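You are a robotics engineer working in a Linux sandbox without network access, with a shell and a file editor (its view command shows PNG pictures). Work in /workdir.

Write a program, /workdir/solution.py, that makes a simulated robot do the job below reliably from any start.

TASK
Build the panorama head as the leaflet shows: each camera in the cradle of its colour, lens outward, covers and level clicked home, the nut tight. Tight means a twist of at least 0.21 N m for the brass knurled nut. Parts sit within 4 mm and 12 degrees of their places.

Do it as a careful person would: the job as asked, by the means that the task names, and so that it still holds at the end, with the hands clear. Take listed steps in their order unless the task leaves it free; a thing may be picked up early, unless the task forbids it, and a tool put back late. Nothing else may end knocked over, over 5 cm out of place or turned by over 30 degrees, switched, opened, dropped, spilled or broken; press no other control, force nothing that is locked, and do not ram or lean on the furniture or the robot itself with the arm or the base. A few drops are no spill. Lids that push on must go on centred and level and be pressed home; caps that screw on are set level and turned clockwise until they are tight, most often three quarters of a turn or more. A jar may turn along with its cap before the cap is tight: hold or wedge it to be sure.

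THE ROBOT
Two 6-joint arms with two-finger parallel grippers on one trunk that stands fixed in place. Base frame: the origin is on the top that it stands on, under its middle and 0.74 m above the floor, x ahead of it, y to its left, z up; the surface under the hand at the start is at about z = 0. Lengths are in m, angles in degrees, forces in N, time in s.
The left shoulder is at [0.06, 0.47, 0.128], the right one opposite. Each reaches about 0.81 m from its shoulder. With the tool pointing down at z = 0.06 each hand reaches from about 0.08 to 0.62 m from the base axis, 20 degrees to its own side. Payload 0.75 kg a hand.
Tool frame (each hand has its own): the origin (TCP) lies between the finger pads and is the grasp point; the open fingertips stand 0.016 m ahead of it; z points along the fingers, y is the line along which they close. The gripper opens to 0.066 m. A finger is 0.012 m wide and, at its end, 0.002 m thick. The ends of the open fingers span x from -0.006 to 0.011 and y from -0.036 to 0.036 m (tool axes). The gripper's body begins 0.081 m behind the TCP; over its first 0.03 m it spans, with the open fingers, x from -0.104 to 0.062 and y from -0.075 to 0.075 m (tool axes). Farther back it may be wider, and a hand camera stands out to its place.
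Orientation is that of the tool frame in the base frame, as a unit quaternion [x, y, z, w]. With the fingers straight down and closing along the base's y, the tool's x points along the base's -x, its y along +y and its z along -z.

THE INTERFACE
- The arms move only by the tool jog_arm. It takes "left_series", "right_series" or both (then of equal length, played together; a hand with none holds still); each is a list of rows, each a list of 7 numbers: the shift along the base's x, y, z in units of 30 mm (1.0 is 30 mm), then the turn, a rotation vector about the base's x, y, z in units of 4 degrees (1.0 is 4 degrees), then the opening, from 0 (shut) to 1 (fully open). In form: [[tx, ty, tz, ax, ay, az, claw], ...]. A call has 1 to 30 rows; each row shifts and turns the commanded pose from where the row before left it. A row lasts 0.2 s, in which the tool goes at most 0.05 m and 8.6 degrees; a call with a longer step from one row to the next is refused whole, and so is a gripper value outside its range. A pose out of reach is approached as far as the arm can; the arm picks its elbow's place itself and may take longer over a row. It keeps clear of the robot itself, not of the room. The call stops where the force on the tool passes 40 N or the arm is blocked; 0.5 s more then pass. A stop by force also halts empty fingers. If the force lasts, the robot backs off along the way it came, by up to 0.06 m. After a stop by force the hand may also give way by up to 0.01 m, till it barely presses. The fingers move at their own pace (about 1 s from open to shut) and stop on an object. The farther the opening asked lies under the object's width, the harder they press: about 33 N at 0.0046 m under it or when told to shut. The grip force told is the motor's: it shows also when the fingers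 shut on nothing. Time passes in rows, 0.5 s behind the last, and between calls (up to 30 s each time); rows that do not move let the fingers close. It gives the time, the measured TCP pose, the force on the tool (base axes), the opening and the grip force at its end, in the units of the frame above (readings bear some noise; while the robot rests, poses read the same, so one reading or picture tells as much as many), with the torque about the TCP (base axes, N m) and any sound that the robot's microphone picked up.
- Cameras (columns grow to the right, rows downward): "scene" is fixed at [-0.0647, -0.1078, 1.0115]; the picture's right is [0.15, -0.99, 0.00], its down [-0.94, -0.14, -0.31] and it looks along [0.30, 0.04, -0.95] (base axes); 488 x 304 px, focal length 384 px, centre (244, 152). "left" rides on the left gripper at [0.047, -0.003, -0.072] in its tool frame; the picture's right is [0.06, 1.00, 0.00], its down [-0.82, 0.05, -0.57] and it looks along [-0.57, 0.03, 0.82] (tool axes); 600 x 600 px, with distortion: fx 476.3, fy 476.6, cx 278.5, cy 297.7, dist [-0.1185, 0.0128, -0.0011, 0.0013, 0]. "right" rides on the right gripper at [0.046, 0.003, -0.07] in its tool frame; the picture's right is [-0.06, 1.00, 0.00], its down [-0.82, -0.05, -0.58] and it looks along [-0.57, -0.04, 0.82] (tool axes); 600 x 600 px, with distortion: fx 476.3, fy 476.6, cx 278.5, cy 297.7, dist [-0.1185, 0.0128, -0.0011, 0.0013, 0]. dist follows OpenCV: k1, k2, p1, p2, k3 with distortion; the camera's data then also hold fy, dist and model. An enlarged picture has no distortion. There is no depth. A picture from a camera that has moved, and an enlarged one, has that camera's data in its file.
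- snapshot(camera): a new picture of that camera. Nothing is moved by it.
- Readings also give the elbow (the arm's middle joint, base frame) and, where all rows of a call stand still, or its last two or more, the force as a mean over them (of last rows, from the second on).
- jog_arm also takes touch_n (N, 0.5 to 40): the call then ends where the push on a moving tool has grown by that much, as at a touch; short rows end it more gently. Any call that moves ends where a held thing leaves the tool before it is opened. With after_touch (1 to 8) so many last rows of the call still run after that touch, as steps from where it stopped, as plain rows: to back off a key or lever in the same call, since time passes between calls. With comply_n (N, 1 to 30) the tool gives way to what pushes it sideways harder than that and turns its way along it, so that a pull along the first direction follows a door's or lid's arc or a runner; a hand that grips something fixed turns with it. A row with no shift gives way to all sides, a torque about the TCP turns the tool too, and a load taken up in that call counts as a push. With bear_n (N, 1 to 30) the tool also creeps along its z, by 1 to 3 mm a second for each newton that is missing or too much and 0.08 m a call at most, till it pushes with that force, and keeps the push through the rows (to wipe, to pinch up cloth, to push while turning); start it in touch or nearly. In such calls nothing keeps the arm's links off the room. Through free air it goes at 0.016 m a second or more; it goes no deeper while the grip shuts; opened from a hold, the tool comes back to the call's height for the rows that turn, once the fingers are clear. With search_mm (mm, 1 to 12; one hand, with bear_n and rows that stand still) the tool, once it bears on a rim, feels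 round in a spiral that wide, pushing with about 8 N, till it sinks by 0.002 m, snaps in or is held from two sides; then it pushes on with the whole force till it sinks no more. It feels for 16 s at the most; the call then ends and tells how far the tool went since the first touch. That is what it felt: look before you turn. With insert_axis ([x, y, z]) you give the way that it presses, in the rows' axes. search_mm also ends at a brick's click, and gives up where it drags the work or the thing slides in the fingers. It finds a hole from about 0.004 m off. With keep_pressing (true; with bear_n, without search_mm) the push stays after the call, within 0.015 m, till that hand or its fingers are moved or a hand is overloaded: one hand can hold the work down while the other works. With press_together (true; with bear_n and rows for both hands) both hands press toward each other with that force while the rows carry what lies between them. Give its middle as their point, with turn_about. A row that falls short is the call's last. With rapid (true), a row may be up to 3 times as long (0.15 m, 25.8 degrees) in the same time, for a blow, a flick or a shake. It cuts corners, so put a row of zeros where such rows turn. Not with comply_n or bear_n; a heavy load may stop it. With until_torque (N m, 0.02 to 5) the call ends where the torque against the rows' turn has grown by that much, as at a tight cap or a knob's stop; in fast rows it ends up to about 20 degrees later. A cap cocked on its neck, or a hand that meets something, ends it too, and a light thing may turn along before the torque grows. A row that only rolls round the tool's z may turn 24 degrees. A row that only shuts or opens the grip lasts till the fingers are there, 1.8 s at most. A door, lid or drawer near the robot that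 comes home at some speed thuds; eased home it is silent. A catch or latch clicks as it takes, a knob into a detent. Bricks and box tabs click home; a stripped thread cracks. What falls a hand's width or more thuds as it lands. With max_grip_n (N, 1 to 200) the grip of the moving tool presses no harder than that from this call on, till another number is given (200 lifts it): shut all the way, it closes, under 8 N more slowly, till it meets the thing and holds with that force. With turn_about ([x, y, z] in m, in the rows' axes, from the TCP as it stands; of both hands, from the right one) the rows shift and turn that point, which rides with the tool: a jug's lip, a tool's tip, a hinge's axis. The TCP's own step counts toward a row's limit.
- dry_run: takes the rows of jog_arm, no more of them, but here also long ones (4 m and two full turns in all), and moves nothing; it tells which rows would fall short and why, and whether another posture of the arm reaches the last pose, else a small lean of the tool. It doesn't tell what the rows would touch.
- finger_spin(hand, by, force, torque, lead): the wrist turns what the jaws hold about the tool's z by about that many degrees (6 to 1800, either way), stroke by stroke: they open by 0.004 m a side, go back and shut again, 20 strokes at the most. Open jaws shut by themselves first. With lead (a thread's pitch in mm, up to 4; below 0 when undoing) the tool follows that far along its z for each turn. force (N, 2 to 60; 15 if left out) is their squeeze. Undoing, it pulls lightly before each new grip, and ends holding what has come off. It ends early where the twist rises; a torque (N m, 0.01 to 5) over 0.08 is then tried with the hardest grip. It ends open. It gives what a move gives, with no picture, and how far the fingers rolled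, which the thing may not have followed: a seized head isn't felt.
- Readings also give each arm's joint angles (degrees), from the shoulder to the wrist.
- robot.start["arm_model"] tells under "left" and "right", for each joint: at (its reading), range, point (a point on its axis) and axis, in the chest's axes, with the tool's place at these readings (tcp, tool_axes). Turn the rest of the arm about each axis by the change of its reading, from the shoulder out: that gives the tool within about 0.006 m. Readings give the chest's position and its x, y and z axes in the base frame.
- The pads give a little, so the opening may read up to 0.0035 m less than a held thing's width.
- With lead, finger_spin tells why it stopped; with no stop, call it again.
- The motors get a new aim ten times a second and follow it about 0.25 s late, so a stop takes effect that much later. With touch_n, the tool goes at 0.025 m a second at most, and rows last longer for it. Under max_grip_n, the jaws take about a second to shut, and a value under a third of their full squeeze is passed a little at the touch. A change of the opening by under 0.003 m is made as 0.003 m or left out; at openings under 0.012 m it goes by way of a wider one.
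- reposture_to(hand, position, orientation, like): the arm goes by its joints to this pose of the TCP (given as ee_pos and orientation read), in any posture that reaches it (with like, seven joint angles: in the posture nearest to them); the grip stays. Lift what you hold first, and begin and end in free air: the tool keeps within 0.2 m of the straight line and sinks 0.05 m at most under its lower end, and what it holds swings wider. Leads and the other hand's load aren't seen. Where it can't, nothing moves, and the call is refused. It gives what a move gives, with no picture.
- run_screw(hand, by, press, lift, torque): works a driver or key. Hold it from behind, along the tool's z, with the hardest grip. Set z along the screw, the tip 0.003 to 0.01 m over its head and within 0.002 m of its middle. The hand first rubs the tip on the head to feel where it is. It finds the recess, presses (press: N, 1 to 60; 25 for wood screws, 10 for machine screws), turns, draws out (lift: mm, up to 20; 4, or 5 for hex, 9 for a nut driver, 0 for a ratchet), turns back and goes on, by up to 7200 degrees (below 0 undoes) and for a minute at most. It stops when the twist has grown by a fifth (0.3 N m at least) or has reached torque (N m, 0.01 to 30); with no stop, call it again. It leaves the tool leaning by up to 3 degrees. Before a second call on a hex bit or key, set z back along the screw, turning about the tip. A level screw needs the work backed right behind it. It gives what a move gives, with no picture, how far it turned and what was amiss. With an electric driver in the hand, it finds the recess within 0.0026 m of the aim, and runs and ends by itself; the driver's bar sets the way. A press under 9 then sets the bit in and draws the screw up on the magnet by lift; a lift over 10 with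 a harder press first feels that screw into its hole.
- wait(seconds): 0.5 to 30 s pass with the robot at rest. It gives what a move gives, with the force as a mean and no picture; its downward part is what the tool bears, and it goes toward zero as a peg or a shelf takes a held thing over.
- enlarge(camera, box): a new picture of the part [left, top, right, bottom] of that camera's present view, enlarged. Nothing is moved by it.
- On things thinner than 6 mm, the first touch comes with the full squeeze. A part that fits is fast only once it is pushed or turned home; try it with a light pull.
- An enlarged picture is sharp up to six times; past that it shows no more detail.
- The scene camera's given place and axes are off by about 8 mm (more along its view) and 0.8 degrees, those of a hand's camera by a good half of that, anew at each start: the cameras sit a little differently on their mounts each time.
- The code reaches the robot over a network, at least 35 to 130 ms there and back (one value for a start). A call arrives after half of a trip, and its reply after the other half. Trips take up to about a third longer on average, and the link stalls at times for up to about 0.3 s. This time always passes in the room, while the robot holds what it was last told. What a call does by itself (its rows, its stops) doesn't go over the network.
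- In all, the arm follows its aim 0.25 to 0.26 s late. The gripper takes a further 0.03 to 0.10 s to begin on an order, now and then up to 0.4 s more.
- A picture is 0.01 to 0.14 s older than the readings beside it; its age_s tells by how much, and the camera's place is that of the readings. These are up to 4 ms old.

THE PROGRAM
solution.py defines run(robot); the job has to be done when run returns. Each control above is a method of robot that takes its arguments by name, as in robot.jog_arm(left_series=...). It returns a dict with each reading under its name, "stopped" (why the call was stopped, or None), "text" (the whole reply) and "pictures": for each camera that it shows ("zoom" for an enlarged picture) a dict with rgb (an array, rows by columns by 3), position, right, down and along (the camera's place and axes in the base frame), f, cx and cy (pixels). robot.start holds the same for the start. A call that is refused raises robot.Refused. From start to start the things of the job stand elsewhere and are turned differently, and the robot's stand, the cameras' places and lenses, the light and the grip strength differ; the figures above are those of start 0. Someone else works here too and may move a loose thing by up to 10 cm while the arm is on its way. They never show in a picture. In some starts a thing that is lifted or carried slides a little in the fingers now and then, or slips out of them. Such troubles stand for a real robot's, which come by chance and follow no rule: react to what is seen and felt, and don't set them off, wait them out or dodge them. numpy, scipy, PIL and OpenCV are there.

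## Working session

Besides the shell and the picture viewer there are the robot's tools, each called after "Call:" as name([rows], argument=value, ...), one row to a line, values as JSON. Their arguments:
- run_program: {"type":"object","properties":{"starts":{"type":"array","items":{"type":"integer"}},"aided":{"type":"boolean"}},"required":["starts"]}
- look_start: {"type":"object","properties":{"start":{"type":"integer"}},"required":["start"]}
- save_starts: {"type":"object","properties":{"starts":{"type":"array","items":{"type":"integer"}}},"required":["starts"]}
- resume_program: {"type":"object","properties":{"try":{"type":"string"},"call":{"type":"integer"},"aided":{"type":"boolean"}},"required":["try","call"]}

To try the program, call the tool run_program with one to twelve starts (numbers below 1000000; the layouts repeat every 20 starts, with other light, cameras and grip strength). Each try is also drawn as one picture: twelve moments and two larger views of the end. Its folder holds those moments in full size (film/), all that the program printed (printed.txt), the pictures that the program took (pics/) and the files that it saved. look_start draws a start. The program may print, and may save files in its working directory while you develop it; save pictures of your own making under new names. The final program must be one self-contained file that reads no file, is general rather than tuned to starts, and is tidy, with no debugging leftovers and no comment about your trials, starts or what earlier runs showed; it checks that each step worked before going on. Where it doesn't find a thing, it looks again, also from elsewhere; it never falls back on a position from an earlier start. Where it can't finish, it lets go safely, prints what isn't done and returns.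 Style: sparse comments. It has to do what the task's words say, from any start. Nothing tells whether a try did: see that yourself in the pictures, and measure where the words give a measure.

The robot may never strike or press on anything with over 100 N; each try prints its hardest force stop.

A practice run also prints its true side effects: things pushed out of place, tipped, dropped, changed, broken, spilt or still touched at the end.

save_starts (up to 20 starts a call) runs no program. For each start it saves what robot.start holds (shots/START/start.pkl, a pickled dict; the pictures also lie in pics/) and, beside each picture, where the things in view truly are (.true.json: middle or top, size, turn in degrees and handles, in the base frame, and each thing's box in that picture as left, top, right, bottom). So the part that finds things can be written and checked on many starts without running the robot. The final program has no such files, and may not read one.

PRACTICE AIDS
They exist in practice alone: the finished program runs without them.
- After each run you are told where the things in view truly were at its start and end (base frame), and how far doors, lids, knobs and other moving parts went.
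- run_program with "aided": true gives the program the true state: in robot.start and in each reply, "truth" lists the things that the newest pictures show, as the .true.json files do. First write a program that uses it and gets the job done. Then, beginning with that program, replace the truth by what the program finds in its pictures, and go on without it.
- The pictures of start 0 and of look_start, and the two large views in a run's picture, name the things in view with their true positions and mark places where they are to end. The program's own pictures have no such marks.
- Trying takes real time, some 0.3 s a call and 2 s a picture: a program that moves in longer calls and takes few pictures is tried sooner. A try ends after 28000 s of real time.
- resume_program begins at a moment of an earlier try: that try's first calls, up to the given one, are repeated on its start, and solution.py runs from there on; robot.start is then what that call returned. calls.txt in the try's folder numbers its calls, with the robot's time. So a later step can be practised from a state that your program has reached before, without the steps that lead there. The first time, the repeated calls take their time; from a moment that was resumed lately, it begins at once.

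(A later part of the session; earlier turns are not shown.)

```bash
cd /workdir/dev && cat e_arm.py i_bench.py
```

```text
# -------------------------------------------------------------------- arms

OPENING = 0.066
WHOLE = (0, 0, 600, 600)
STILL = np.zeros(6)


def eased(rows):
    t = np.linspace(0, 1, rows + 1)[1:]
    return t * t * (3 - 2 * t)


class Setback(Exception):
    """A step did not work."""


class Calibration:
    """Where a hand truly is: joint zeros, sag, the stand of the arm and the camera's mount."""

    SPREAD = np.r_[np.array([2, 1.5, 1.5, 3, 2, 3]) * DEG, np.array([0.1, 0.3, 0.4, 0.4]) * DEG,
                   [4 * MM] * 3, [0.5 * DEG] * 2, [4.5 * MM] * 3, [0.5 * DEG] * 3]

    def __init__(self, shoulder, mount):
        self.shoulder, self.drawn_mount = shoulder, mount
        self.values = np.zeros(len(self.SPREAD))

    def weights(self, q):
        T, points, axes = forward(self.shoulder, q)
        loads = (((points[1] + points[2]) / 2, 7.8), (0.4 * points[2] + 0.6 * points[3], 7.4),
                 (points[3] + 0.085 * T[:3, 2], 8.3))
        return np.array([sum(load * (axes[j, 1] * (c[0] - points[j, 0]) - axes[j, 0] * (c[1] - points[j, 1]))
                             for c, load in loads[min(j - 1, 2):]) for j in range(1, 5)])

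    def bend(self, q):
        return self.values[:6] + np.r_[0, self.values[6:10] * self.weights(q), 0]

    @property
    def stand(self):
        return pose(self.shoulder + self.values[10:13], rot(np.r_[self.values[13:15], 0])) @ pose(-self.shoulder)

    @property
    def mount(self):
        return pose(self.values[15:18], rot(self.values[18:21])) @ self.drawn_mount

    def tool(self, q):
        return self.stand @ forward(self.shoulder, q + self.bend(q))[0]

    def joints(self, T):
        true = inverse(self.shoulder, inv(self.stand) @ T)
        return wrap(true - self.bend(true - self.values[:6]))

    def rough_joints(self, poses):
        return wrap(inverse(self.shoulder, inv(self.stand) @ poses) - self.bend(np.radians([0, 20, 70, 0, 90, 0])))

    def slopes(self, q, point):
        """How the camera's frame shifts at a point and turns, per value, in base axes."""
        T, points, axes = forward(self.shoulder, q + self.bend(q))
        turns = np.vstack([axes, axes[1:5] * self.weights(q)[:, None], np.zeros((3, 3)), [EX, EY],
                           np.zeros((3, 3)), T[:3, :3].T])
        centres = np.vstack([points, points[1:5], [self.shoulder] * 5, [T[:3, 3]] * 6])
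        shifts = np.cross(turns, point - centres)
        shifts[10:13], shifts[15:18] = np.eye(3), T[:3, :3].T
        return np.hstack([shifts, turns]).T


class Arm:
    """Moves one arm in true coordinates, making up for the sag and friction of its joints."""

    GIVE = np.array([0.165, 0.165, 0.12, 0.45, 0.4, 3.3]) * DEG
    JERK = np.array([0.15, 0.2, 0.2, 0.11, 0.13, 0.2]) * DEG

    def __init__(self, robot, name):
        self.robot, self.name = robot, name
        self.side = 1 if name == "left" else -1
        start = robot.start
        self.shoulder = np.array(start["arm_model"][name]["point"][1]) + start["chest position"]
        self.take(start)
        self.lens = start["pictures"][name]
        self.model = Calibration(self.shoulder, inv(self.read) @ View(self.lens).at)
        self.gains = white_balance(self.lens["rgb"])
        self.aim, self.bias, self.claw = self.read, np.zeros(6), 1.0
        self.clicked, self.way_out, self.adrift = False, None, True

    def take(self, reply):
        self.stopped = reply.get("stopped")
        self.read = pose(reply[self.name + "_ee_pos"], from_quat(reply[self.name + "_orientation"]))
        self.q = inverse(self.shoulder, self.read)
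        if np.isnan(self.q).any():
            self.q = np.radians(np.delete(reply[self.name + "_joint angles"], 2))
            self.q[[0, 3, 5]] *= -self.side
        self.opening = reply[self.name + "_opening"]
        self.force = np.array(reply.get(self.name + "_mean force", reply[self.name + "_ft_force"]))
        self.moment = np.array(reply[self.name + "_moment"])
        self.text = reply.get("text", "")
        self.twist = -self.moment @ self.read[:3, 2]

    @property
    def T(self):
        return self.model.tool(self.q)

    def solve(self, T):
        q = self.model.joints(T)
        return q if ((q > JOINT_LOW - 3 * DEG) & (q < JOINT_HIGH + 3 * DEG)).all() else None

    def jacobian(self, q, point):
        T, points, axes = forward(self.shoulder, q + self.model.bend(q))
        return np.hstack([np.cross(axes, apply(T, point) - points), axes]).T

    def friction(self, q):
        """The middle and the half width of the band in which a joint's command leads it at rest."""
        load = np.r_[0, self.model.weights(q), 0]
        return (self.bias - self.GIVE * load,
                np.array([0.19, 0.55 + 0.065 * abs(load[1]), 0.5, 0.2, 0.24, 0.22]) * DEG)

    @property
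    def slack(self):
        return np.nan_to_num(wrap(inverse(self.shoulder, self.aim) - self.q) - self.friction(self.q)[0])

    def reposture(self, q):
        """Goes there by the joints, which also makes the commanded pose known."""
        T = forward(self.shoulder, q + self.friction(q)[0] - self.bias)[0]
        like = np.insert(np.degrees(q) * [-self.side, 1, 1, -self.side, 1, -self.side], 2, 0)
        self.take(self.robot.reposture_to(hand=self.name, position=T[:3, 3].tolist(), orientation=to_quat(T),
                                          like=like.tolist()))
        self.aim, self.bias, self.adrift = self.read if self.stopped else T, np.zeros(6), bool(self.stopped)

    def jog(self, steps, **options):
        """Sends steps of the commanded pose. A stop that was not asked for is a setback."""
        for first in range(0, len(steps), 30):
            some = steps[first:first + 30]
            rows = [[*map(float, step[:3] / 0.03), *map(float, step[3:] / (4 * DEG)), self.claw] for step in some]
            self.take(self.robot.jog_arm(**{self.name + "_series": rows}, **options))
            self.clicked |= "snap" in self.text
            for step in some:
                self.aim = nudged(self.aim, step)
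            if self.stopped:
                self.aim, self.bias, self.adrift = self.read, np.zeros(6), True
                if "until_torque" in options and "torque" in self.stopped:
                    return
                raise Setback(f"the {self.name} arm was stopped: {self.stopped}")

    def command(self, aims, rest=0):
        aim, steps = self.aim, []
        for q in aims:
            step = gap(aim, forward(self.shoulder, q)[0])
            parts = int(max(norm(step[:3]) / 0.048, norm(step[3:]) / (8.4 * DEG))) + 1
            steps += [step / parts] * parts
            aim = nudged(aim, step)
        self.jog(steps + [STILL] * rest)

    def follow(self, path, fine=False, touching=False, rest=0):
        """Goes through joint angles, a row for each. Fine moves add to the lead that a joint has."""
        q, slack, aims = self.q, self.slack, []
        for goal in path:
            middle, band = self.friction(goal)
            way = np.sign(goal - q)
            wanted = way * (np.maximum(0.75 * band, way * slack) if fine else band)
            slack = slack + (wanted - slack) * np.minimum(np.abs(goal - q) / (0.02 * DEG), 1)
            q = goal
            aims.append(q + middle + slack)
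        self.command(aims, rest)
        if not touching:
            self.learn(self.slack - slack)

    def learn(self, miss):
        """Allows for a small miss of the joints from now on. A large one means that the arm is held back."""
        self.bias = self.bias + miss - np.clip(miss, -0.6 * DEG, 0.6 * DEG)
        off = gap(self.T, self.model.tool(self.q + self.bias))
        note("bias", off, self.bias / DEG * MM, quiet=norm(off[:3]) < 6 * MM and norm(off[3:]) < 2.5 * DEG)
        if norm(off[:3]) > 15 * MM or norm(off[3:]) > 6 * DEG:
            self.bias, self.adrift = np.zeros(6), True
            raise Setback(f"the {self.name} arm does not follow")

    def path_to(self, goal, pace=0.012):
        start = self.T
        step = gap(start, goal)
        rows = int(max(norm(step[:3]) / pace, norm(step[3:]) / (pace * 300 * DEG)) * 1.4) + 1
        path = np.array([self.model.joints(nudged(start, step * t)) for t in eased(rows)])
        if not (path[:, 2] > 20 * DEG).all() or np.abs(path[:, [2, 4, 5]] / [156, 122, 173]).max() > DEG:
            raise Setback("a pose is out of reach")
        return path

    def line(self, goal, pace=0.012, **options):
        self.follow(self.path_to(goal, pace), **options)

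    def at_height(self, q, point, z):
        """The joint angles with the shoulder alone turned so that a point of the tool is at that height."""
        q = q.copy()
        for _ in range(3):
            q[1] += (z - apply(self.model.tool(q), point)[2]) / min(self.jacobian(q, point)[2, 1], -0.1)
        return q

    def settle(self, goal, point, within=0.8 * MM, height=1.0 * MM, angle=1.2 * DEG, tries=7, ahead=False):
        """Small moves of few joints bring a point of the tool to its goal; with ahead, the shoulder is left to do."""
        target = apply(goal, point)
        scale = 1 / np.array([within, within, height, angle, angle, angle])
        joints = [0, 2, 3, 4, 5] if ahead else range(6)
        for attempt in range(tries + 1):
            q = self.at_height(self.q, point, target[2]) if ahead else self.q
            T = self.model.tool(q)
            error = np.r_[target - apply(T, point), gap(T, goal)[3:]] * scale
            worst = max(norm(error[:2]), abs(error[2]), norm(error[3:]))
            if worst < 1 or attempt == tries:
                break
            J = self.jacobian(q, point) * scale[:, None]
            if ahead:
                J = J - np.outer(J[:, 1], J[2] / J[2, 1])
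            best = (np.inf, None)
            for count in range(1, len(joints) + 1):
                for used in map(list, itertools.combinations(joints, count)):
                    part = J[:, used]
                    move = np.linalg.solve(part.T @ part + np.eye(count) / (3 * DEG) ** 2, part.T @ error)
                    left = norm(error - part @ move) ** 2 + norm(part * self.JERK[used]) ** 2
                    if left < best[0]:
                        best = (left, np.eye(6)[:, used] @ move)
            path = np.linspace(self.q, self.q + 0.8 * best[1], int(norm(error[:3] / scale[:3]) / (4 * MM)) + 2)[1:]
            if ahead and apply(self.model.tool(path[-1]), point)[2] < target[2] + 4 * MM:
                q = self.at_height(path[-1], point, target[2] + 8 * MM)
                path = [np.r_[self.q[0], q[1], self.q[2:]], q]
            self.follow(path, fine=True, rest=1)
        return worst

    def bear(self, force, point, rows=3):
        """Commands the joints so that a point of the tool, held where it is, pushes with that force."""
        middle, band = self.friction(self.q)
        torque = self.jacobian(self.q, point)[:3].T @ force
        wanted = self.GIVE * torque + band * np.clip(torque / [2, 2, 2, 0.5, 0.5, 0.5], -1, 1)
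        self.command(np.linspace(self.slack, wanted, rows + 1)[1:] + self.q + middle, rest=2)

    def roll(self, angle, pace=22 * DEG, **options):
        """Turns the hand about its own axis, clockwise as seen from behind."""
        rows = int(abs(angle) / pace) + 1
        self.jog([np.r_[0, 0, 0, self.aim[:3, 2] * angle / rows]] * rows + [STILL] * 2, **options)

    def wiggle(self):
        t = np.linspace(0, 4 * math.pi, 21)
        radius = 5 * MM * np.sin(t / 4)
        loop = np.c_[radius * np.cos(t), radius * np.sin(t), np.zeros((len(t), 3)), 4 * DEG * np.sin(1.5 * t)]
        self.jog(list(np.diff(loop, axis=0)))

    def grip(self, width, force=None):
        self.claw = float(np.clip(width / OPENING, 0, 1))
        self.jog([STILL] * 2, **({} if force is None else {"max_grip_n": force}))

    def pixels(self, points):
        """Where points show in the camera's plain picture, lens distortion included."""
        X = apply(inv(self.T @ self.model.mount), points)
        xy = np.clip(X[:, :2] / np.maximum(X[:, 2:], 1e-3), -0.9, 0.9)
        r2 = (xy ** 2).sum(1, keepdims=True)
        k = self.lens.get("dist", (0, 0))
        return xy * (1 + k[0] * r2 + k[1] * r2 ** 2) * self.lens["f"] + [self.lens["cx"], self.lens["cy"]]

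    def look(self, points=None, margin=25, least=150):
        """An undistorted picture, enlarged round the points; its pose is the calibrated one."""
        box = WHOLE
        if points is not None:
            uv = self.pixels(points)
            low, high = np.clip(uv.min(0) - margin, 0, 600), np.clip(uv.max(0) + margin, 0, 600)
            size = min(600, max(least, *(high - low)))
            corner = np.clip((low + high - size) / 2, 0, 600 - size)
            box = (*corner, *(corner + size))
        reply = self.robot.enlarge(camera=self.name, box=[int(round(v)) for v in box])
        view = View(reply["pictures"]["zoom"], self.gains)
        q = inverse(self.shoulder, view.at @ inv(self.model.drawn_mount))
        if not np.isnan(q).any():
            self.q = q
        view.arm, view.q, view.tool, view.opening = self, self.q, self.T, self.opening
        view.at = view.tool @ self.model.mount
        return view


def viewpoint(target, distance, R, offset=0.3):
    """The tool pose, turned as R, from which the camera has the target clear of the fingers."""
    ray = unit([-offset, 0, 1])
    return pose(target - R @ (np.array([0.0465, 0, -0.071]) + ray * distance), R)


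def turned_by(R):
    out = np.zeros((6, 6))
    out[:3, :3] = out[3:, 3:] = R[:3, :3]
    return out


def spread(shift, turn, axes=np.eye(3)):
    """A pose's covariance from standard deviations, one or three for each of shift and turn."""
    return turned_by(axes) @ np.diag(np.r_[np.ones(3) * shift, np.ones(3) * turn] ** 2) @ turned_by(axes).T


class Survey:
    """Fits the head's place and both arms' calibrations to sightings of the head."""

    def __init__(self, arms, head):
        self.arms, self.head, self.sightings = arms, head, []
        self.size = len(Calibration.SPREAD)
        self.prior = np.r_[[0.05, 0.05, 20 * DEG], Calibration.SPREAD, Calibration.SPREAD] ** -2
        self.covariance = np.diag(1 / self.prior)
        for arm in arms:
            arm.model.values = np.zeros(self.size)

    def expect(self, arm, q):
        """The head's pose in the camera's frame, and its slopes by all unknowns."""
        camera = arm.model.tool(q) @ arm.model.mount
        J = np.zeros((6, len(self.prior)))
        J[[0, 1, 5], [0, 1, 2]] = 1
        first = 3 + self.arms.index(arm) * self.size
        J[:, first:first + self.size] = -arm.model.slopes(q, self.head[:3, 3])
        return inv(camera) @ self.head, turned_by(camera).T @ J

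    def surprise(self, arm, q, fit):
        """How unlikely a sighting is, as a squared number of standard deviations."""
        T, J = self.expect(arm, q)
        miss, doubt = gap(T, fit.T), J @ self.covariance @ J.T + spread(0.6 * MM, 0.2 * DEG)
        return float(miss @ np.linalg.solve(np.eye(6) + fit.information @ doubt, fit.information) @ miss)

    def add(self, arm, q, fit):
        self.sightings.append((arm, q, fit))
        noise = spread(0.2 * MM, 0.06 * DEG)
        for _ in range(3):
            values = np.r_[0, 0, 0, self.arms[0].model.values, self.arms[1].model.values]
            H, pull = np.diag(self.prior), -self.prior * values
            for owner, angles, seen in self.sightings:
                T, J = self.expect(owner, angles)
                soften = np.linalg.inv(np.eye(6) + seen.information @ noise)
                W, miss = soften @ seen.information, gap(T, seen.T)
                trust = 1.0 if len(self.sightings) < 4 or seen is fit else 1 / (1 + miss @ W @ miss / 40)
                H += trust * J.T @ W @ J
                pull += trust * J.T @ (W @ miss + soften @ seen.pull)
            self.covariance = np.linalg.inv(H)
            step = self.covariance @ pull
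            self.head = nudged(self.head, np.r_[step[:2], 0, 0, 0, step[2]])
            for k, owner in enumerate(self.arms):
                owner.model.values = owner.model.values + step[3 + k * self.size:3 + (k + 1) * self.size]


# ------------------------------------------------------ moving and looking

SEARCH_ORDER = [KINDS[name] for name in [colour + " camera" for colour in COLOURS]
                + ["clamp", "cell", "nut", "cover", "level", "tube"]]


class Bench:
    """Moves the arms about over the table and keeps the scene up to date."""

    def __init__(self, robot):
        self.robot = robot
        self.arms = [Arm(robot, "left"), Arm(robot, "right")]
        self.scene = Scene(self.arms)
        self.unsure, self.random = [], np.random.default_rng(0)

    def other(self, arm):
        return self.arms[arm is self.arms[0]]

    def held(self, arm):
        return next((thing for thing in self.scene.things if thing.parent is arm), None)

    def travel(self, arm, goal, alone=True):
        """Rises by the shoulder, crosses above everything and sinks to the joint angles."""
        if goal is None:
            raise Setback("a pose is out of reach")
        if alone:
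            self.park(self.other(arm))
        thing = self.held(arm)
        points = hand_points(arm.opening)[0][::5]
        if thing:
            points = np.vstack([points, thing.corners(thing.local)])
        first, last = (raised(arm, q, points, CRUISE) for q in (arm.q, goal))
        if arm.adrift:
            arm.follow(arm.q + np.outer(eased(10), first - arm.q), touching=True)
            arm.reposture(first)
        path = joint_path(arm.q, first, 0.025)
        for a, b in itertools.pairwise(past_trunk(arm, first, last, points)):
            path += [raised(arm, q, points, CRUISE) for q in joint_path(a, b, 0.028 if thing else 0.04)]
        path += joint_path(last, goal, 0.02)
        if path:
            arm.follow(path)

    def park(self, arm):
        q = arm.solve(pose([0.26, 0.42 * arm.side, 0.2], pointing(0, 10 * DEG)))
        if np.abs(q - arm.q)[:3].max() > 8 * DEG:
            self.travel(arm, q, alone=False)

    def viewpoints(self, arm, target, leans, low):
        """Joint angles from which the camera sees a point, clear of the fingers."""
        turns = [rot(lean * DEG * rz(way) @ EX) for lean in leans for way in np.arange(8 if lean else 1) * 45 * DEG]
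        tools = np.array([viewpoint(target, distance, R @ pointing(heading * DEG))
                          for R in turns for heading in range(0, 360, 30) for distance in (0.24, 0.3)])
        obstacles, points = self.scene.obstacles(), hand_points(OPENING)[0][::9]
        return [q for q, T in zip(arm.model.rough_joints(tools), tools) if posture_cost(q) < 4 and abs(q[0]) < 105 * DEG
                and apply(T, points)[:, 2].min() > low and obstacles.clearance(apply(T, points)) > 0.03]

    def lookouts(self, arm):
        """Postures high over the table, and how well each shows each point of it."""
        obstacles, points = self.scene.obstacles(), hand_points(OPENING)[0][::9]
        fingers = Backdrop([(mesh, inv(arm.model.mount) @ pose([6 * MM, side * 27 * MM, 0]))
                            for side, mesh in FINGERS.items()])
        options = []
        for waist, shoulder, elbow, lean, roll in itertools.product(
                range(-15, 106, 15), (-35, -20, 0, 15, 30), (40, 60, 80, 100), (0, 20, 40), range(-150, 151, 50)):
            q = np.radians([-arm.side * waist, shoulder, elbow, 0, 180 - lean - shoulder - elbow, roll])
            if posture_cost(q) <= 2:
                T = arm.model.tool(q)
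                hand = apply(T, points)
                if hand[:, 2].min() > 0.17 and obstacles.clearance(hand) > 0.03:
                    options.append((q, coverage(T @ arm.model.mount, fingers)))
        return [np.array(column) for column in zip(*options)]

    def survey(self, need, count):
        """Yields pictures, taken by the empty hands, of the places that most need looking at."""
        arms = sorted((arm for arm in self.arms if not self.held(arm)), key=lambda arm: abs(arm.T[1, 3]))
        need = need * (self.scene.obstacles().distances(TABLE)[:4].min(0) > 0)
        for arm in arms:
            side = np.clip(0.5 + arm.side * TABLE[:, 1] / 0.2, 0, 1) if len(arms) > 1 else 1.0
            share = count if arm is arms[-1] else round(count * (need * side).sum() / need.sum())
            count -= share
            angles, cover = self.lookouts(arm) if share else (None, None)
            for _ in range(share):
                effort = 1 + 0.1 * np.abs(angles - arm.q).max(1) + 0.15 * self.random.random(len(angles))
                best = (cover @ (need * side) / effort).argmax()
                self.travel(arm, angles[best])
                if arm.claw < 1:
                    arm.grip(OPENING)
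                need *= 1 - 0.7 * cover[best]
                cover[np.abs(angles - angles[best])[:, :5].max(1) < 12 * DEG] *= 0.5
                yield arm.look()

    def sight_head(self):
        """The head's rough pose, from the fixed camera or, failing that, from the hands'."""
        for arm in self.arms:
            self.park(arm)
        picture = self.robot.snapshot(camera="scene")["pictures"]["scene"]
        head, score = find_head([View(picture, white_balance(picture["rgb"]))])
        views = self.survey(np.exp(-(TABLE[:, 1] / 0.2) ** 2), 8)
        while score < 0.5 and (view := next(views, None)):
            head, score = max((head, score), find_head([view]), key=lambda found: found[1])
        note("head sighted", score, head[:3, 3] / MM)
        return head

    def calibrate(self):
        """Views the head from many sides with each hand, and so learns where the hands truly are."""
        survey, views = Survey(self.arms, self.sight_head()), []
        self.scene.leaflet = easel([survey.head[0, 3] + 0.11, 0])
        weight, prior = np.linalg.inv(spread(0.5 * MM, 0.15 * DEG)), np.linalg.inv(spread(0.02, 5 * DEG))

        def worth(q):
            J = survey.expect(arm, q)[1]
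            gain = np.linalg.slogdet(np.eye(6) + weight @ J @ survey.covariance @ J.T)[1]
            tried = sum(view.arm is arm and norm(view.q - q) < 25 * DEG for view in views)
            return gain - 0.3 * np.abs(q - arm.q).max() - 10 * tried

        # The first hand looks once more at the end, in case the head was moved between the two.
        for arm, wanted in zip(self.arms * 2, (6, 7, 7)):
            misses = 0
            while (good := sum(owner is arm for owner, _, _ in survey.sightings)) < wanted:
                leans, low = ((0, 15, 30), 0.15) if good else ((0, 10, 20), 0.18)
                self.travel(arm, max(self.viewpoints(arm, survey.head[:3, 3] + [0, 0, 0.02], leans, low), key=worth, default=None))
                view = arm.look()
                start = survey.expect(arm, view.q)[0] if good > 1 else inv(view.at) @ find_head([view])[0]
                fit = fit_pose(view, [(HEAD, np.eye(4))], start, prior, self.scene.bodies(view), (30, 16, 8, 4, 3), 700)
                views.append(view)
                note("sighting", arm.name, fit.found, survey.surprise(arm, view.q, fit))
                if fit.found > 0.7 and survey.surprise(arm, view.q, fit) < 60:
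                    survey.add(arm, view.q, fit)
                    misses = 0
                elif (misses := misses + 1) == 3:
                    raise Setback("the head did not stay in sight")
        note("plausible", sum(norm(arm.model.values / Calibration.SPREAD) ** 2 for arm in self.arms))
        if sum(norm(arm.model.values / Calibration.SPREAD) ** 2 for arm in self.arms) > 100:
            raise Setback("the sightings of the head disagree")
        self.scene.head = Thing(HEAD_KIND, survey.head)
        for view in views:
            view.tool = view.arm.model.tool(view.q)
            view.at = view.tool @ view.arm.model.mount
        return views

    def lose(self, thing):
        self.scene.things.remove(thing)
        self.unsure.append(thing.middle)

    def missing(self):
        known = [thing.kind for thing in self.scene.things]
        counts = {kind: (3 if kind.name in ("cell", "cover") else 1) - known.count(kind) for kind in SEARCH_ORDER}
        return {kind: count for kind, count in counts.items() if count}

    def examine(self, kind, place, least):
        """Seeks a thing in enlarged pictures of a place, taken from several sides."""
        arm = min(self.arms, key=lambda arm: norm(arm.shoulder - place) + bool(self.held(arm)))
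        obstacles, options, views = self.scene.obstacles(), [], []
        for q in self.viewpoints(arm, place, (0, 15, 30), 0.14):
            way = unit((arm.model.tool(q) @ arm.model.mount)[:3, 3] - place)
            if way[2] > 0.6:
                options.append((q, way, obstacles.clearance(place + np.outer(np.linspace(0.025, 0.2, 12), way)) < 3 * MM))

        def worth(option):
            q, way, hidden = option
            apart = min((norm(way - unit(view.at[:3, 3] - place)) for view in views), default=0)
            return apart - hidden - 0.08 * np.abs(q - arm.q).max()

        for _ in range(4 if options else 0):
            self.travel(arm, max(options, key=worth)[0])
            views.append(arm.look(place + (kind.mesh.radius + 0.02) * WAYS, least=280))
        note("close-ups", kind.name, place / MM, views=views)
        search = Search(self.scene, views)
        search.hide_all()
        search.find(kind, 1, least, [place])

    def take_stock(self, views, least, whole, step=None):
        """Checks the known things against pictures and finds the missing ones, in the step's seat, too."""
        scene, search = self.scene, Search(self.scene, views)
        note("stock", len(views), least, views=views)
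        if whole:
            scene.leaflet = find_leaflet(views)[0] or scene.leaflet
            search.find_trays()
        filled = [thing.kind.name.split()[0] for thing in scene.things if thing.parent is scene.head]
        sure = not search.misses(scene.head, FLAT) or search.find_head(filled)
        for thing in [thing for thing in scene.things if thing.parent is None]:
            if search.misses(thing, 2 * NEAR):
                self.lose(thing)
        if step and step.kind in self.missing():
            thing = Thing(step.kind, step.goal)
            if (search.shows(thing, spread(3 * MM, 8 * DEG), 6 * MM) or 0) > 0.55:
                scene.things.append(thing)
        search.hide_all()
        suspects = [(kind, place) for kind, count in self.missing().items() for place in search.find(kind, count, PLAIN)]
        for kind, place in suspects:
            if kind in self.missing() and not search.taken(place):
                self.examine(kind, place, least)
        self.unsure += [place for kind, place in suspects if kind in self.missing()]
        note("stock taken", sure, *[kind.name for kind in self.missing()])
        if sure and not self.missing():
            self.unsure = []

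    def search(self, step):
        """Looks round the unsure places, and ever wider, until all things are accounted for."""
        views = []
        for radius, count, least in ((0.08, min(3 + len(self.unsure), 12), 0.6), (0.16, 6, 0.55), (None, 12, 0.47)):
            if radius is None or self.unsure:
                need = np.ones(len(TABLE)) if radius is None else np.max(
                    [np.exp(-np.linalg.norm((TABLE - place)[:, :2] / radius, axis=1) ** 2) for place in self.unsure], 0)
                views += self.survey(need, count)
                self.take_stock(views, least, radius is None, step)
                if not self.unsure and not self.missing():
                    break
        self.unsure = []
```

```bash
cd /workdir/dev && grep -n "green camera's cover" ../runs/036_start118/notes.txt | head -5; n=$(grep -n "green camera's cover" ../runs/036_start118/notes.txt | head -1 | cut -d: -f1); sed -n "${n},$((n+75))p" ../runs/036_start118/notes.txt | cut -c1-190; cat x_common.py | head -80
```

```text
388: 416 STEP the green camera's cover 1 t=818 cpu=71
389: 416 PLAN the green camera's cover right 0.75 True False 1.40 21.0mm
432: 461 STEP the green camera's cover 2 t=891 cpu=72
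440: 474 PLAN the green camera's cover right 1.21 True False 5.16 42.0mm
473: 522 STEP the green camera's cover 3 t=999 cpu=85
 416 STEP the green camera's cover 1 t=818 cpu=71
 416 PLAN the green camera's cover right 0.75 True False 1.40 21.0mm
 419 twins cover lead 1.33 2.30/0.97 -0.42/0.97
 419 inspect #123 cover found 0.97/0 [ 0.6  0.5  0.  -0.2 -0.6 -0.2]
 420 approach [ 0.4  2.1  4.7  0.3 -0.1  0.3] [1.4 0.6 2.6]
 421 settled 0.45 [-0.1  0.8  0.2 -0.8  0.   0.2] [1.5 0.9 3.2]
 422 approach [-0.2  2.2  3.8  0.   0.   0.2] [0.1 1.2 3.9]
 424 settled 0.99 [-0.9  0.1  0.1 -0.3  0.6 -0.4] [0.2 0.5 2.7]
 425 grip 20.5mm 21.0mm
 428 bias [-5.2  4.8  3.   0.3 -0.1  0.5] [ 0.7 -0.1 -0.4  0.   0.   0. ]
 429 in hand #124 cover found 0.98/162 [ 0.1  0.6 -0.2  0.1 -0.7 -0.3]
 429 head #125 head found 0.89/113 [-0.8  0.1  0.4  0.  -0.   1.2]
 429 base #126 green camera found 0.75/76 [ 0.1  0.1  0.   0.   0.1 -0.2]
 430 bias [-5.   5.   2.9  0.3 -0.1  0.5] [ 0.7 -0.1 -0.4  0.   0.   0. ]
 431 in hand #127 cover found 0.98/163 [-0.1  0.   0.   0.2  0.1  0. ]
 431 head #128 head found 0.83/53 [ 0.6  0.1 -0.4  0.   0.  -0.1]
 431 base #129 green camera found 0.83/47 [-0.4 -0.2  0.  -0.   0.   0.3]
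 432 bias [-5.   5.1  2.9  0.3 -0.1  0.5] [ 0.7 -0.1 -0.4  0.   0.   0. ]
 433 bias [-5.   5.1  2.9  0.3 -0.1  0.5] [ 0.7 -0.1 -0.4  0.   0.   0. ]
 434 bias [-5.   5.1  2.9  0.3 -0.1  0.5] [ 0.7 -0.1 -0.4  0.   0.   0. ]
 435 bias [-5.   5.1  2.9  0.3 -0.1  0.5] [ 0.7 -0.1 -0.4  0.   0.   0. ]
 435 aimed 0.83 24.1mm [ 1.   1.  24.1  0.5 -1.6 -0. ]
 436 entered 7.2mm [ 2.  -0.6  7.2 -1.1 -0.9 -0.1] [-2.8 -3.8  0.3]
 437 down 1.7mm [-2.3  2.9  1.7  0.2 -0.2  0.3] [6.  8.  0.7]
 439 in hand #130 cover found 0.93/123 [-0.2 -0.2  0.3 -0.3  0.  -0. ]
 439 borne 7 1.4mm [-3.3  1.4  1.4 -0.5 -0.1  0.4] [ 0.9 -1.5  4.6] False
 440 pushed 12 [ 5.5  3.9 15.2] False 58.0mm
 441 pushed 16 [ 6.4  4.2 18.2] False 57.9mm
 442 pushed 20 [ 1.5 -1.4 15.3] False 57.7mm
 443 pushed 24 [ 6.6  5.2 19.4] False 56.0mm
 446 bias [-5.   5.   2.9  0.3 -0.1  0.5] [ 0.7 -0.1 -0.4  0.   0.   0. ]
 447 bias [-5.1  5.1  2.9  0.3 -0.1  0.5] [ 0.7 -0.1 -0.4  0.   0.   0. ]
 449 bias [-5.   5.1  2.9  0.3 -0.1  0.5] [ 0.7 -0.1 -0.4  0.   0.   0. ]
 450 bias [-5.   5.2  2.9  0.3 -0.1  0.4] [ 0.7 -0.1 -0.4  0.   0.   0. ]
 452 pushed 16 [ 2.6  0.5 11.4] False 70.6mm
 453 pushed 20 [ 2.7 -0.4 14.4] False 70.7mm
 454 pushed 24 [ 5.8  3.7 22.6] False 70.6mm
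 455 pushed 28 [ 2.9 -0.3 20.6] False 70.6mm
 456 pushed 32 [ 7.5  6.8 28. ] False 70.5mm
 457 pushed 36 [ 7.7  6.9 31.3] False 70.5mm
 459 bias [-5.2  4.8  2.6  0.3 -0.1  0.5] [ 0.7 -0.1 -0.4  0.   0.   0. ]
 461 twins cover lead 2.85 3.76/0.92 -0.47/0.91
 461 after #131 cover found 0.92/0 [-2.8  0.6 -0.9 -1.7 -0.9 -0.4]
 461 TROUBLE Setback('it is not seen in its seat')
 461 STEP the green camera's cover 2 t=891 cpu=72
 474 stock 4 0.60 #132..135
 474 shows head 0.72 [-0.4  1.7  0.3 -0.  -0.   0.2]
 474 shows clamp 0.93 [ 1.1 -0.1 -1.6  0.5 -0.3  0.4]
 474 shows nut 0.85 [-0.3  0.7 -0.1  0.   1.9 -0.6]
 474 shows cover 0.95 [-0.3 -1.3 -0.5 -0.5 -0.6 -0.2]
 474 shows cover 0.87 [-3.4  0.6 -0.2  3.4  3.8  1. ]
 474 stock taken True
 474 PLAN the green camera's cover right 1.21 True False 5.16 42.0mm
 477 twins cover lead 0.12 0.96/0.84 -0.49/0.82
 477 inspect #136 cover found 0.84/0 [ 0.6 -1.4 -0.6 -1.2 -1.3 -1.6]
 478 approach [-3.7  2.6  3.7  0.1  0.1  0.5] [0.8 0.1 2.1]
 480 settled 0.74 [-0.7 -0.2 -0.9 -1.2 -0.9  0.1] [-0.7 -1.8  1.7]
 481 approach [-3.5  1.9  3.4 -0.1 -0.1 -0. ] [0.6 1.8 2.8]
 482 settled 0.60 [ 0.2  0.1  0.6 -0.3 -0.7  0.5] [-1.2 -0.7  1.9]
 483 grip 41.4mm 42.0mm
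 486 in hand #137 cover found 0.78/169 [ 0.  -0.7  0.2 -2.  -3.5 -0.8]
 486 head #138 head found 0.87/121 [ 0.7 -1.1  0.1 -0.   0.  -0.2]
 486 base #139 green camera found 0.71/107 [ 0.   0.1 -0.  -0.   0.  -0.5]
 488 in hand #140 cover found 0.69/167 [ 0.  -0.   0.1 -0.4  0.3  0.2]
 488 head #141 head found 0.80/138 [-0.  -0.3  0.2 -0.   0.  -0.1]
 488 base #142 green camera found 0.71/70 [-0.   0.1 -0.1  0.1  0.1  0.1]
 496 aimed 0.96 19.7mm [ 0.5  0.7 19.7 -0.3 -0.8  0.1]
 497 entered 7.7mm [ 0.6  0.1  7.7 -1.2 -0.2  0.1] [-1.2 -1.9  1.3]
 498 down 2.2mm [-2.7  2.   2.2  0.1  0.   0.3] [5.7 7.  0.7]
 500 in hand #143 cover found 0.44/156 [-0.  -0.1 -0.  -0.1 -0.  -0. ]
 500 borne 7 0.9mm [-2.7  1.5  0.9 -0.2  0.   0.3] [ 2.6 -0.4  5. ] False
 501 pushed 12 [ 0.5 -2.6  9.4] False 57.6mm
 502 pushed 16 [ 5.   4.5 17.8] False 57.2mm
 503 pushed 20 [ 5.8  4.  18.7] False 57.1mm
 504 pushed 24 [ 5.7  4.7 20. ] False 56.4mm
 512 pushed 16 [ 0.1 -1.5 11.4] False 71.0mm


import pickle, time, os, sys, traceback
np.set_printoptions(precision=1, suppress=True, linewidth=200)
LOG, CALLS, CTX, POINTS = [], [], {}, {}
def keep(view, **k):
    LOG.append(dict(jpg=cv2.imencode('.jpg', np.clip(view.rgb[..., ::-1], 0, 255).astype(np.uint8), [1, 93])[1], f=view.f, c=view.c, at=view.at, q=view.q, tool=view.tool, opening=view.opening, arm=view.arm.name, call=ncall(), **k))
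def ncall(): return len(CALLS) + CTX.get('first', 0)
def dump(**k):
    pickle.dump(dict(log=LOG, calls=CALLS, first=CTX.get('first', 0), **k), open('log.pkl', 'wb'))
class Recorder:
    def __init__(self, robot): self._r = robot; self.start = robot.start; self.Refused = robot.Refused; self.truth = robot.start.get('truth')
    def __getattr__(self, name):
        def call(**k):
            try: r = getattr(self._r, name)(**k)
            except self.Refused as e: CALLS.append((name, k, dict(refused=str(e)))); raise
            self.truth = r.get('truth') or self.truth; CTX['time'] = r.get('time', CTX.get('time', 0))
            CALLS.append((name, k, {a: b for a, b in r.items() if a not in ('pictures',)}))
            h = [l for l in r.get('text', '').split('\n') if 'heard' in l]
            if h or r.get('stopped'): note('  ~', *h, r.get('stopped'))
            return r
        return call
def said(arm):
    return [l for l in arm.text.split('\n') if not l.startswith(('left', 'right', 'chest', 'time', 'stops so'))]
def fmt(x):
    if isinstance(x, np.ndarray) and x.shape == (6,): return str(x / [MM, MM, MM, DEG, DEG, DEG])
    if isinstance(x, float): return '%.1f' % (x / MM) + 'mm' if abs(x) < 0.11 else '%.2f' % x
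    return str(x)
def note(what, *a, quiet=False, views=None, checkpoint=False, trouble=None):
    if quiet or 'job' not in CTX or 'notes' not in CTX: return
    job = CTX['job']
    if checkpoint and job.scene.head is not None: save_point(job)
    if a and isinstance(a[0], Thing):
        thing, T, fit, view = a; T0 = thing.T
        if not isinstance(fit, Fit): T, T0, fit = T0, T, Fit(None, None, None, fit, 0)
        keep(view, what=what, kind=thing.kind.name, T=T, T0=T0, found=fit.found, scene=[(t.kind.name, T0 if t is thing else t.T) for t in job.scene.standing() + [t for t in job.scene.things if t.parent is view.arm]])
        s = '#%d %s found %.2f/%d %s' % (len(LOG) - 1, thing.kind.name, fit.found, fit.points, fmt(gap(T0, T)))
    else: s = ' '.join(map(fmt, a))
    for v in views or []:
        if not hasattr(v, 'kept'): keep(v); v.kept = len(LOG) - 1
    if views: s += ' #%d..%d' % (views[0].kept, views[-1].kept)
    if trouble is not None: s += repr(trouble) + ('' if isinstance(trouble, Setback) else traceback.format_exc())
    if what == 'STEP': s += ' t=%d cpu=%d' % (CTX.get('time', 0), time.process_time())
    print('%4d %s %s' % (ncall(), what, s), file=CTX['notes'], flush=True)
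def save_point(job):
    sc = job.scene; owner = lambda t: None if t.parent is None else 'head' if t.parent is sc.head else job.arms.index(t.parent)
    POINTS[ncall()] = pickle.dumps(dict(
        arms=[(a.model.values, a.aim, a.bias, a.claw) for a in job.arms], head=sc.head.T, leaflet=sc.leaflet, unsure=job.unsure,
        trays=[(TRAY_KINDS.index(t.kind), t.local) for t in sc.trays], things=[(t.kind.name, t.local, owner(t)) for t in sc.things],
        steps=[None if s.thing is None else sc.things.index(s.thing) for s in job.steps[1:]]))
    pickle.dump(dict(POINTS, start=CTX['start']), open('points.pkl', 'wb'))
def small_start(start):
    s = {k: v for k, v in start.items() if k != 'pictures'}
    s['pictures'] = {k: dict(v, rgb=v['rgb'][::2, ::2].copy()) for k, v in start['pictures'].items()}
    return s
def restore(robot, run, call):
    P = pickle.load(open('/workdir/runs/%s/points.pkl' % run, 'rb')); d = pickle.loads(P[call]); now = robot.start
    robot.start = CTX['start'] = P['start']; CTX['first'] = call; job = CTX['job'] = Job(robot); sc = job.scene
    for a, (a.model.values, a.aim, a.bias, a.claw) in zip(job.arms, d['arms']): a.take(now); a.adrift = False
    sc.head = job.steps[0].thing = Thing(HEAD_KIND, d['head']); sc.leaflet = d['leaflet']; sc.trays = [Thing(TRAY_KINDS[k], T) for k, T in d['trays']]
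    sc.things = [Thing(KINDS[n], T, None if o is None else sc.head if o == 'head' else job.arms[o]) for n, T, o in d['things']]; job.unsure = d['unsure']
    for s, k in zip(job.steps[1:], d['steps']): s.thing = None if k is None else sc.things[k]
    return job
def hook(job): pass
RESUME = None
def run(robot):
    robot = Recorder(robot); CTX['notes'] = open('notes.txt', 'w')
    global print
    import builtins; print = lambda *a, **k: builtins.print(*a, **k) if 'file' in k or not str(a[0]).startswith('Setback') else None
    if RESUME: job = restore(robot, *RESUME)
    else: job = CTX['job'] = Job(robot); CTX['start'] = small_start(robot.start)
    hook(job)
    try:
        job.work(); job.leave()
        undone = [step.name for step in job.steps if step.thing is None] + ["tightening the nut"] * (not job.tight)
        print("Not done: " + ", ".join(undone) if undone else "The panorama head is built."); note('END', *undone)
    finally: dump(values=[a.model.values for a in job.arms])
```

```bash
cd /workdir/dev && grep -n -m3 -B22 -A6 "bias" ../runs/036_start118/notes.txt | cut -c1-170 | head -70; grep -c bias ../runs/03[456]*/notes.txt | grep -v ":0"
```

```text
135- 121 post 13.3mm [-40.   0.   0.] [ 0.7 -0.  -1.9  0.5  0.   0.2]
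136- 122 drawn [ 0.  -0.  -0.1] [ 3.6 -4.8  9.6] 13.3mm
137- 123 drawn [ 0.1 -0.  -0.1] [ 7.8 -8.7  7.5] 13.0mm
138- 124 drawn [ 0.1 -0.  -0.1] [ 15.  -13.2   5.6] 13.3mm
139- 125 drawn [-1.2  1.7 -0.7] [ 17.6 -16.2   4.6] 13.3mm
140- 126 drawn [-3.   3.7 -1.1] [ 19.  -13.9   3.6] 13.3mm
141- 127 drawn [-3.6  4.1 -1.2] [18.8 -9.2  3.9] 13.3mm
142- 128 drawn [-6.2  5.3 -1.6] [15.9 -1.1  1.4] 13.3mm
143- 129 drawn [-10.8   6.   -1.8] [12.5  5.9 -1.4] 13.3mm
144- 130 drawn [-19.1   2.5  -1.5] [ 5.8 14.1 -3.3] 13.3mm
145- 131 drawn [-21.3   1.6  -1.5] [11.  11.  -1.5] 13.3mm
146- 132 drawn [-27.3  -1.6  -1.6] [10.8  6.6 -2.9] 13.3mm
147- 133 drawn [-30.6  -3.3  -1.8] [21.  -7.4  2.3] 13.0mm
148- 137 head #48 head found 0.97/429 [ 2.3 -3.5 -0.1 -0.  -0.   6.4]
149- 137 PLAN the spacer tube right 0.32 True False 5.69 28.0mm
150- 140 twins tube lead 0.27 1.84/0.79 1.41/0.78
151- 140 inspect #49 tube found 0.79/0 [ 1.6 -1.7  0.   0.5 -1.9 -0. ]
152- 141 approach [-3.4 -1.8 -0.1 -0.1  0.2 -0.3] [0.1 1.8 2.3]
153- 142 settled 0.80 [-0.8 -0.9 -0.8  0.  -0.3 -0. ] [ 0.1 -1.6  2.6]
154- 143 approach [-3.1 -0.3  1.9  0.1 -0.1 -0.1] [0.2 0.8 3.2]
155- 146 settled 0.50 [ 0.3 -0.1  0.3  0.2 -0.8 -0.3] [ 4.3  3.8 -1.2]
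156- 147 grip 26.3mm 28.0mm
157: 149 bias [-6.2  3.5  0.5  0.1  0.1  0.1] [ 0.8 -0.1  0.   0.  -0.   0. ]
158- 150 in hand #50 tube found 0.91/140 [-0.1 -0.4  0.1 -0.1 -0.5 -0. ]
159- 150 head #51 head found 0.99/281 [0.3 0.3 0.3 0.1 0.1 0.1]
160: 151 bias [-6.2  3.5  0.5  0.1  0.1  0.1] [ 0.8 -0.1  0.   0.  -0.   0. ]
161- 152 in hand #52 tube found 0.93/135 [ 0. -0.  0. -0. -0. -0.]
162- 152 head #53 head found 0.94/276 [-0.  -0.2 -0.2  0.   0.   0. ]
163: 153 bias [-6.2  3.6  0.5  0.1  0.1  0.1] [ 0.8 -0.1  0.   0.  -0.   0. ]
164- 154 bias [-6.2  3.6  0.5  0.1  0.1  0.1] [ 0.8 -0.1  0.   0.  -0.   0. ]
165- 155 bias [-6.2  3.6  0.5  0.1  0.1  0.1] [ 0.8 -0.1  0.   0.  -0.   0. ]
166- 155 aimed 0.97 99.8mm [ 0.4  0.7 99.8  0.5 -1.4 -0. ]
167- 156 entered 89.6mm [ 1.2  1.  89.6 -0.1 -1.  -0.1] [0.4 1.5 1.9]
168- 157 entered 84.4mm [ 0.3 -0.9 84.4 -1.  -0.5 -0. ] [-1.2 -1.6  0. ]
169- 166 down -0.6mm [-1.4 -0.5 -0.6 -0.1 -0.1 -0.3] [ 0.3 -1.6  5.5]
../runs/036_start102/notes.txt:4
../runs/036_start118/notes.txt:53
```

```bash
cd /workdir/dev && cat calls.py; python calls.py 036_start118 146 152 right; grep -m4 -B6 "bias" ../runs/036_start102/notes.txt | cut -c1-150 | head -30
```

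```text
from off import *
# calls.py RUN a b side : digest of the calls
L=pickle.load(open(rundir(sys.argv[1])+'/log.pkl','rb'));a,b=map(int,sys.argv[2:4]);s=sys.argv[4]
np.set_printoptions(precision=0,suppress=True,linewidth=200)
for i,(n,k,r) in list(enumerate(L['calls'],1+L.get('first',0)))[a-1-L.get('first',0):b-L.get('first',0)]:
    rows=k.get(s+'_series');o={x:y for x,y in k.items() if 'series' not in x and x not in('position','orientation','like')}
    if n=='jog_arm' and rows is None: print(i,'other hand');continue
    print(i,n[:4],'' if rows is None else '%dr %s'%(len(rows),(np.array(rows)[:,:3].sum(0)*30)),o if n!='enlarge' else '',*([np.array(r[s+'_ee_pos'])*1000,np.array(r[s+'_joint angles'])[[0,1,3,4,5,6]],'F',np.array(r[s+'_ft_force']),'%.1f'%(r[s+'_opening']*1000)] if s+'_ee_pos' in r else [str(r.get('refused',''))[:150]]),(r.get('stopped') or '')[:70])
146 jog_ 2r [-1.  0.  1.] {} [ 341. -166.   62.] [ 50.  13. 106.  -7.  53.  33.] F [ 4.  4. -1.] 42.1 
147 jog_ 2r [0. 0. 0.] {'max_grip_n': 18.0} [ 340. -166.   62.] [ 50.  13. 106.  -7.  53.  33.] F [3. 5. 1.] 26.3 
148 jog_ 4r [-1.  2. 21.] {} [ 338. -168.   77.] [ 50.  12. 106.  -6.  56.  33.] F [ 0. -1. -4.] 26.3 
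149 jog_ 30r [ -9. 161.  98.] {} [333.  -3. 188.] [ 59.  31.  53.   2.  86. -23.] F [-1. -2. -0.] 26.3 
150 enla    
151 jog_ 10r [  5.   1. -16.] {} [336.  -1. 172.] [ 59.  34.  52.   3.  86. -23.] F [-4. -5. -2.] 26.3 
152 enla    
 434 approach [ 0.4  0.1  0.9 -0.1 -0.2 -0.4] [0.8 0.8 2.1]
 434 settled 0.89 [ 0.4  0.1  0.9 -0.1 -0.2 -0.4] [0.8 0.8 2.1]
 435 grip 28.6mm 30.0mm
 440 in hand #125 nut found 0.95/147 [ 0.4  0.4 -0.6 -0.1  0.2  0. ]
 440 head #126 head found 0.67/86 [-0.1  0.4  0.3  0.   0.1 -0.2]
 440 base #127 clamp found 0.69/81 [-0.2 -0.5 -0.   0.1  0.1  0.2]
 441 bias [ 0.7  1.5  8.9  0.8 -0.4 -0.1] [ 0.  -0.2 -1.3  0.   0.   0. ]
 442 in hand #128 nut found 0.94/146 [-0.1 -0.1 -0.1 -0.1  0.1  0. ]
 442 head #129 head found 0.63/82 [ 0.3 -0.1 -0.3 -0.   0.  -0. ]
 442 base #130 clamp found 0.66/58 [-0. -0. -0. -0. -0. -0.]
 443 bias [ 0.7  1.5  8.9  0.8 -0.4 -0.1] [ 0.  -0.2 -1.3  0.   0.   0. ]
 444 bias [ 0.7  1.5  8.9  0.8 -0.4 -0.1] [ 0.  -0.2 -1.3  0.   0.   0. ]
--
 446 entered 6.1mm [-1.1 -0.4  6.1  0.3  0.8 44.3] [-3.6 -4.8  2.4]
 448 engaging 1.9mm [-3.2  1.3  1.9] [-1.1 -0.2 -2.5] 0.71
 450 engaging 1.8mm [-0.7  3.6  1.8] [4.3 5.4 2. ] 0.91
 452 engaging 1.4mm [1.9 2.1 1.4] [ 4.3  2.1 10.7] 0.74
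 454 engaging 0.7mm [ 1.8 -1.2  0.7] [-0.9 -3.3 13. ] 0.54
 456 engaging 0.4mm [-1.1 -2.4  0.4] [ -8.1 -12.5   0.8] 0.81
 459 bias [ 0.5  1.3  8.9  0.8 -0.4 -0.1] [ 0.  -0.2 -1.3  0.   0.   0. ]
```

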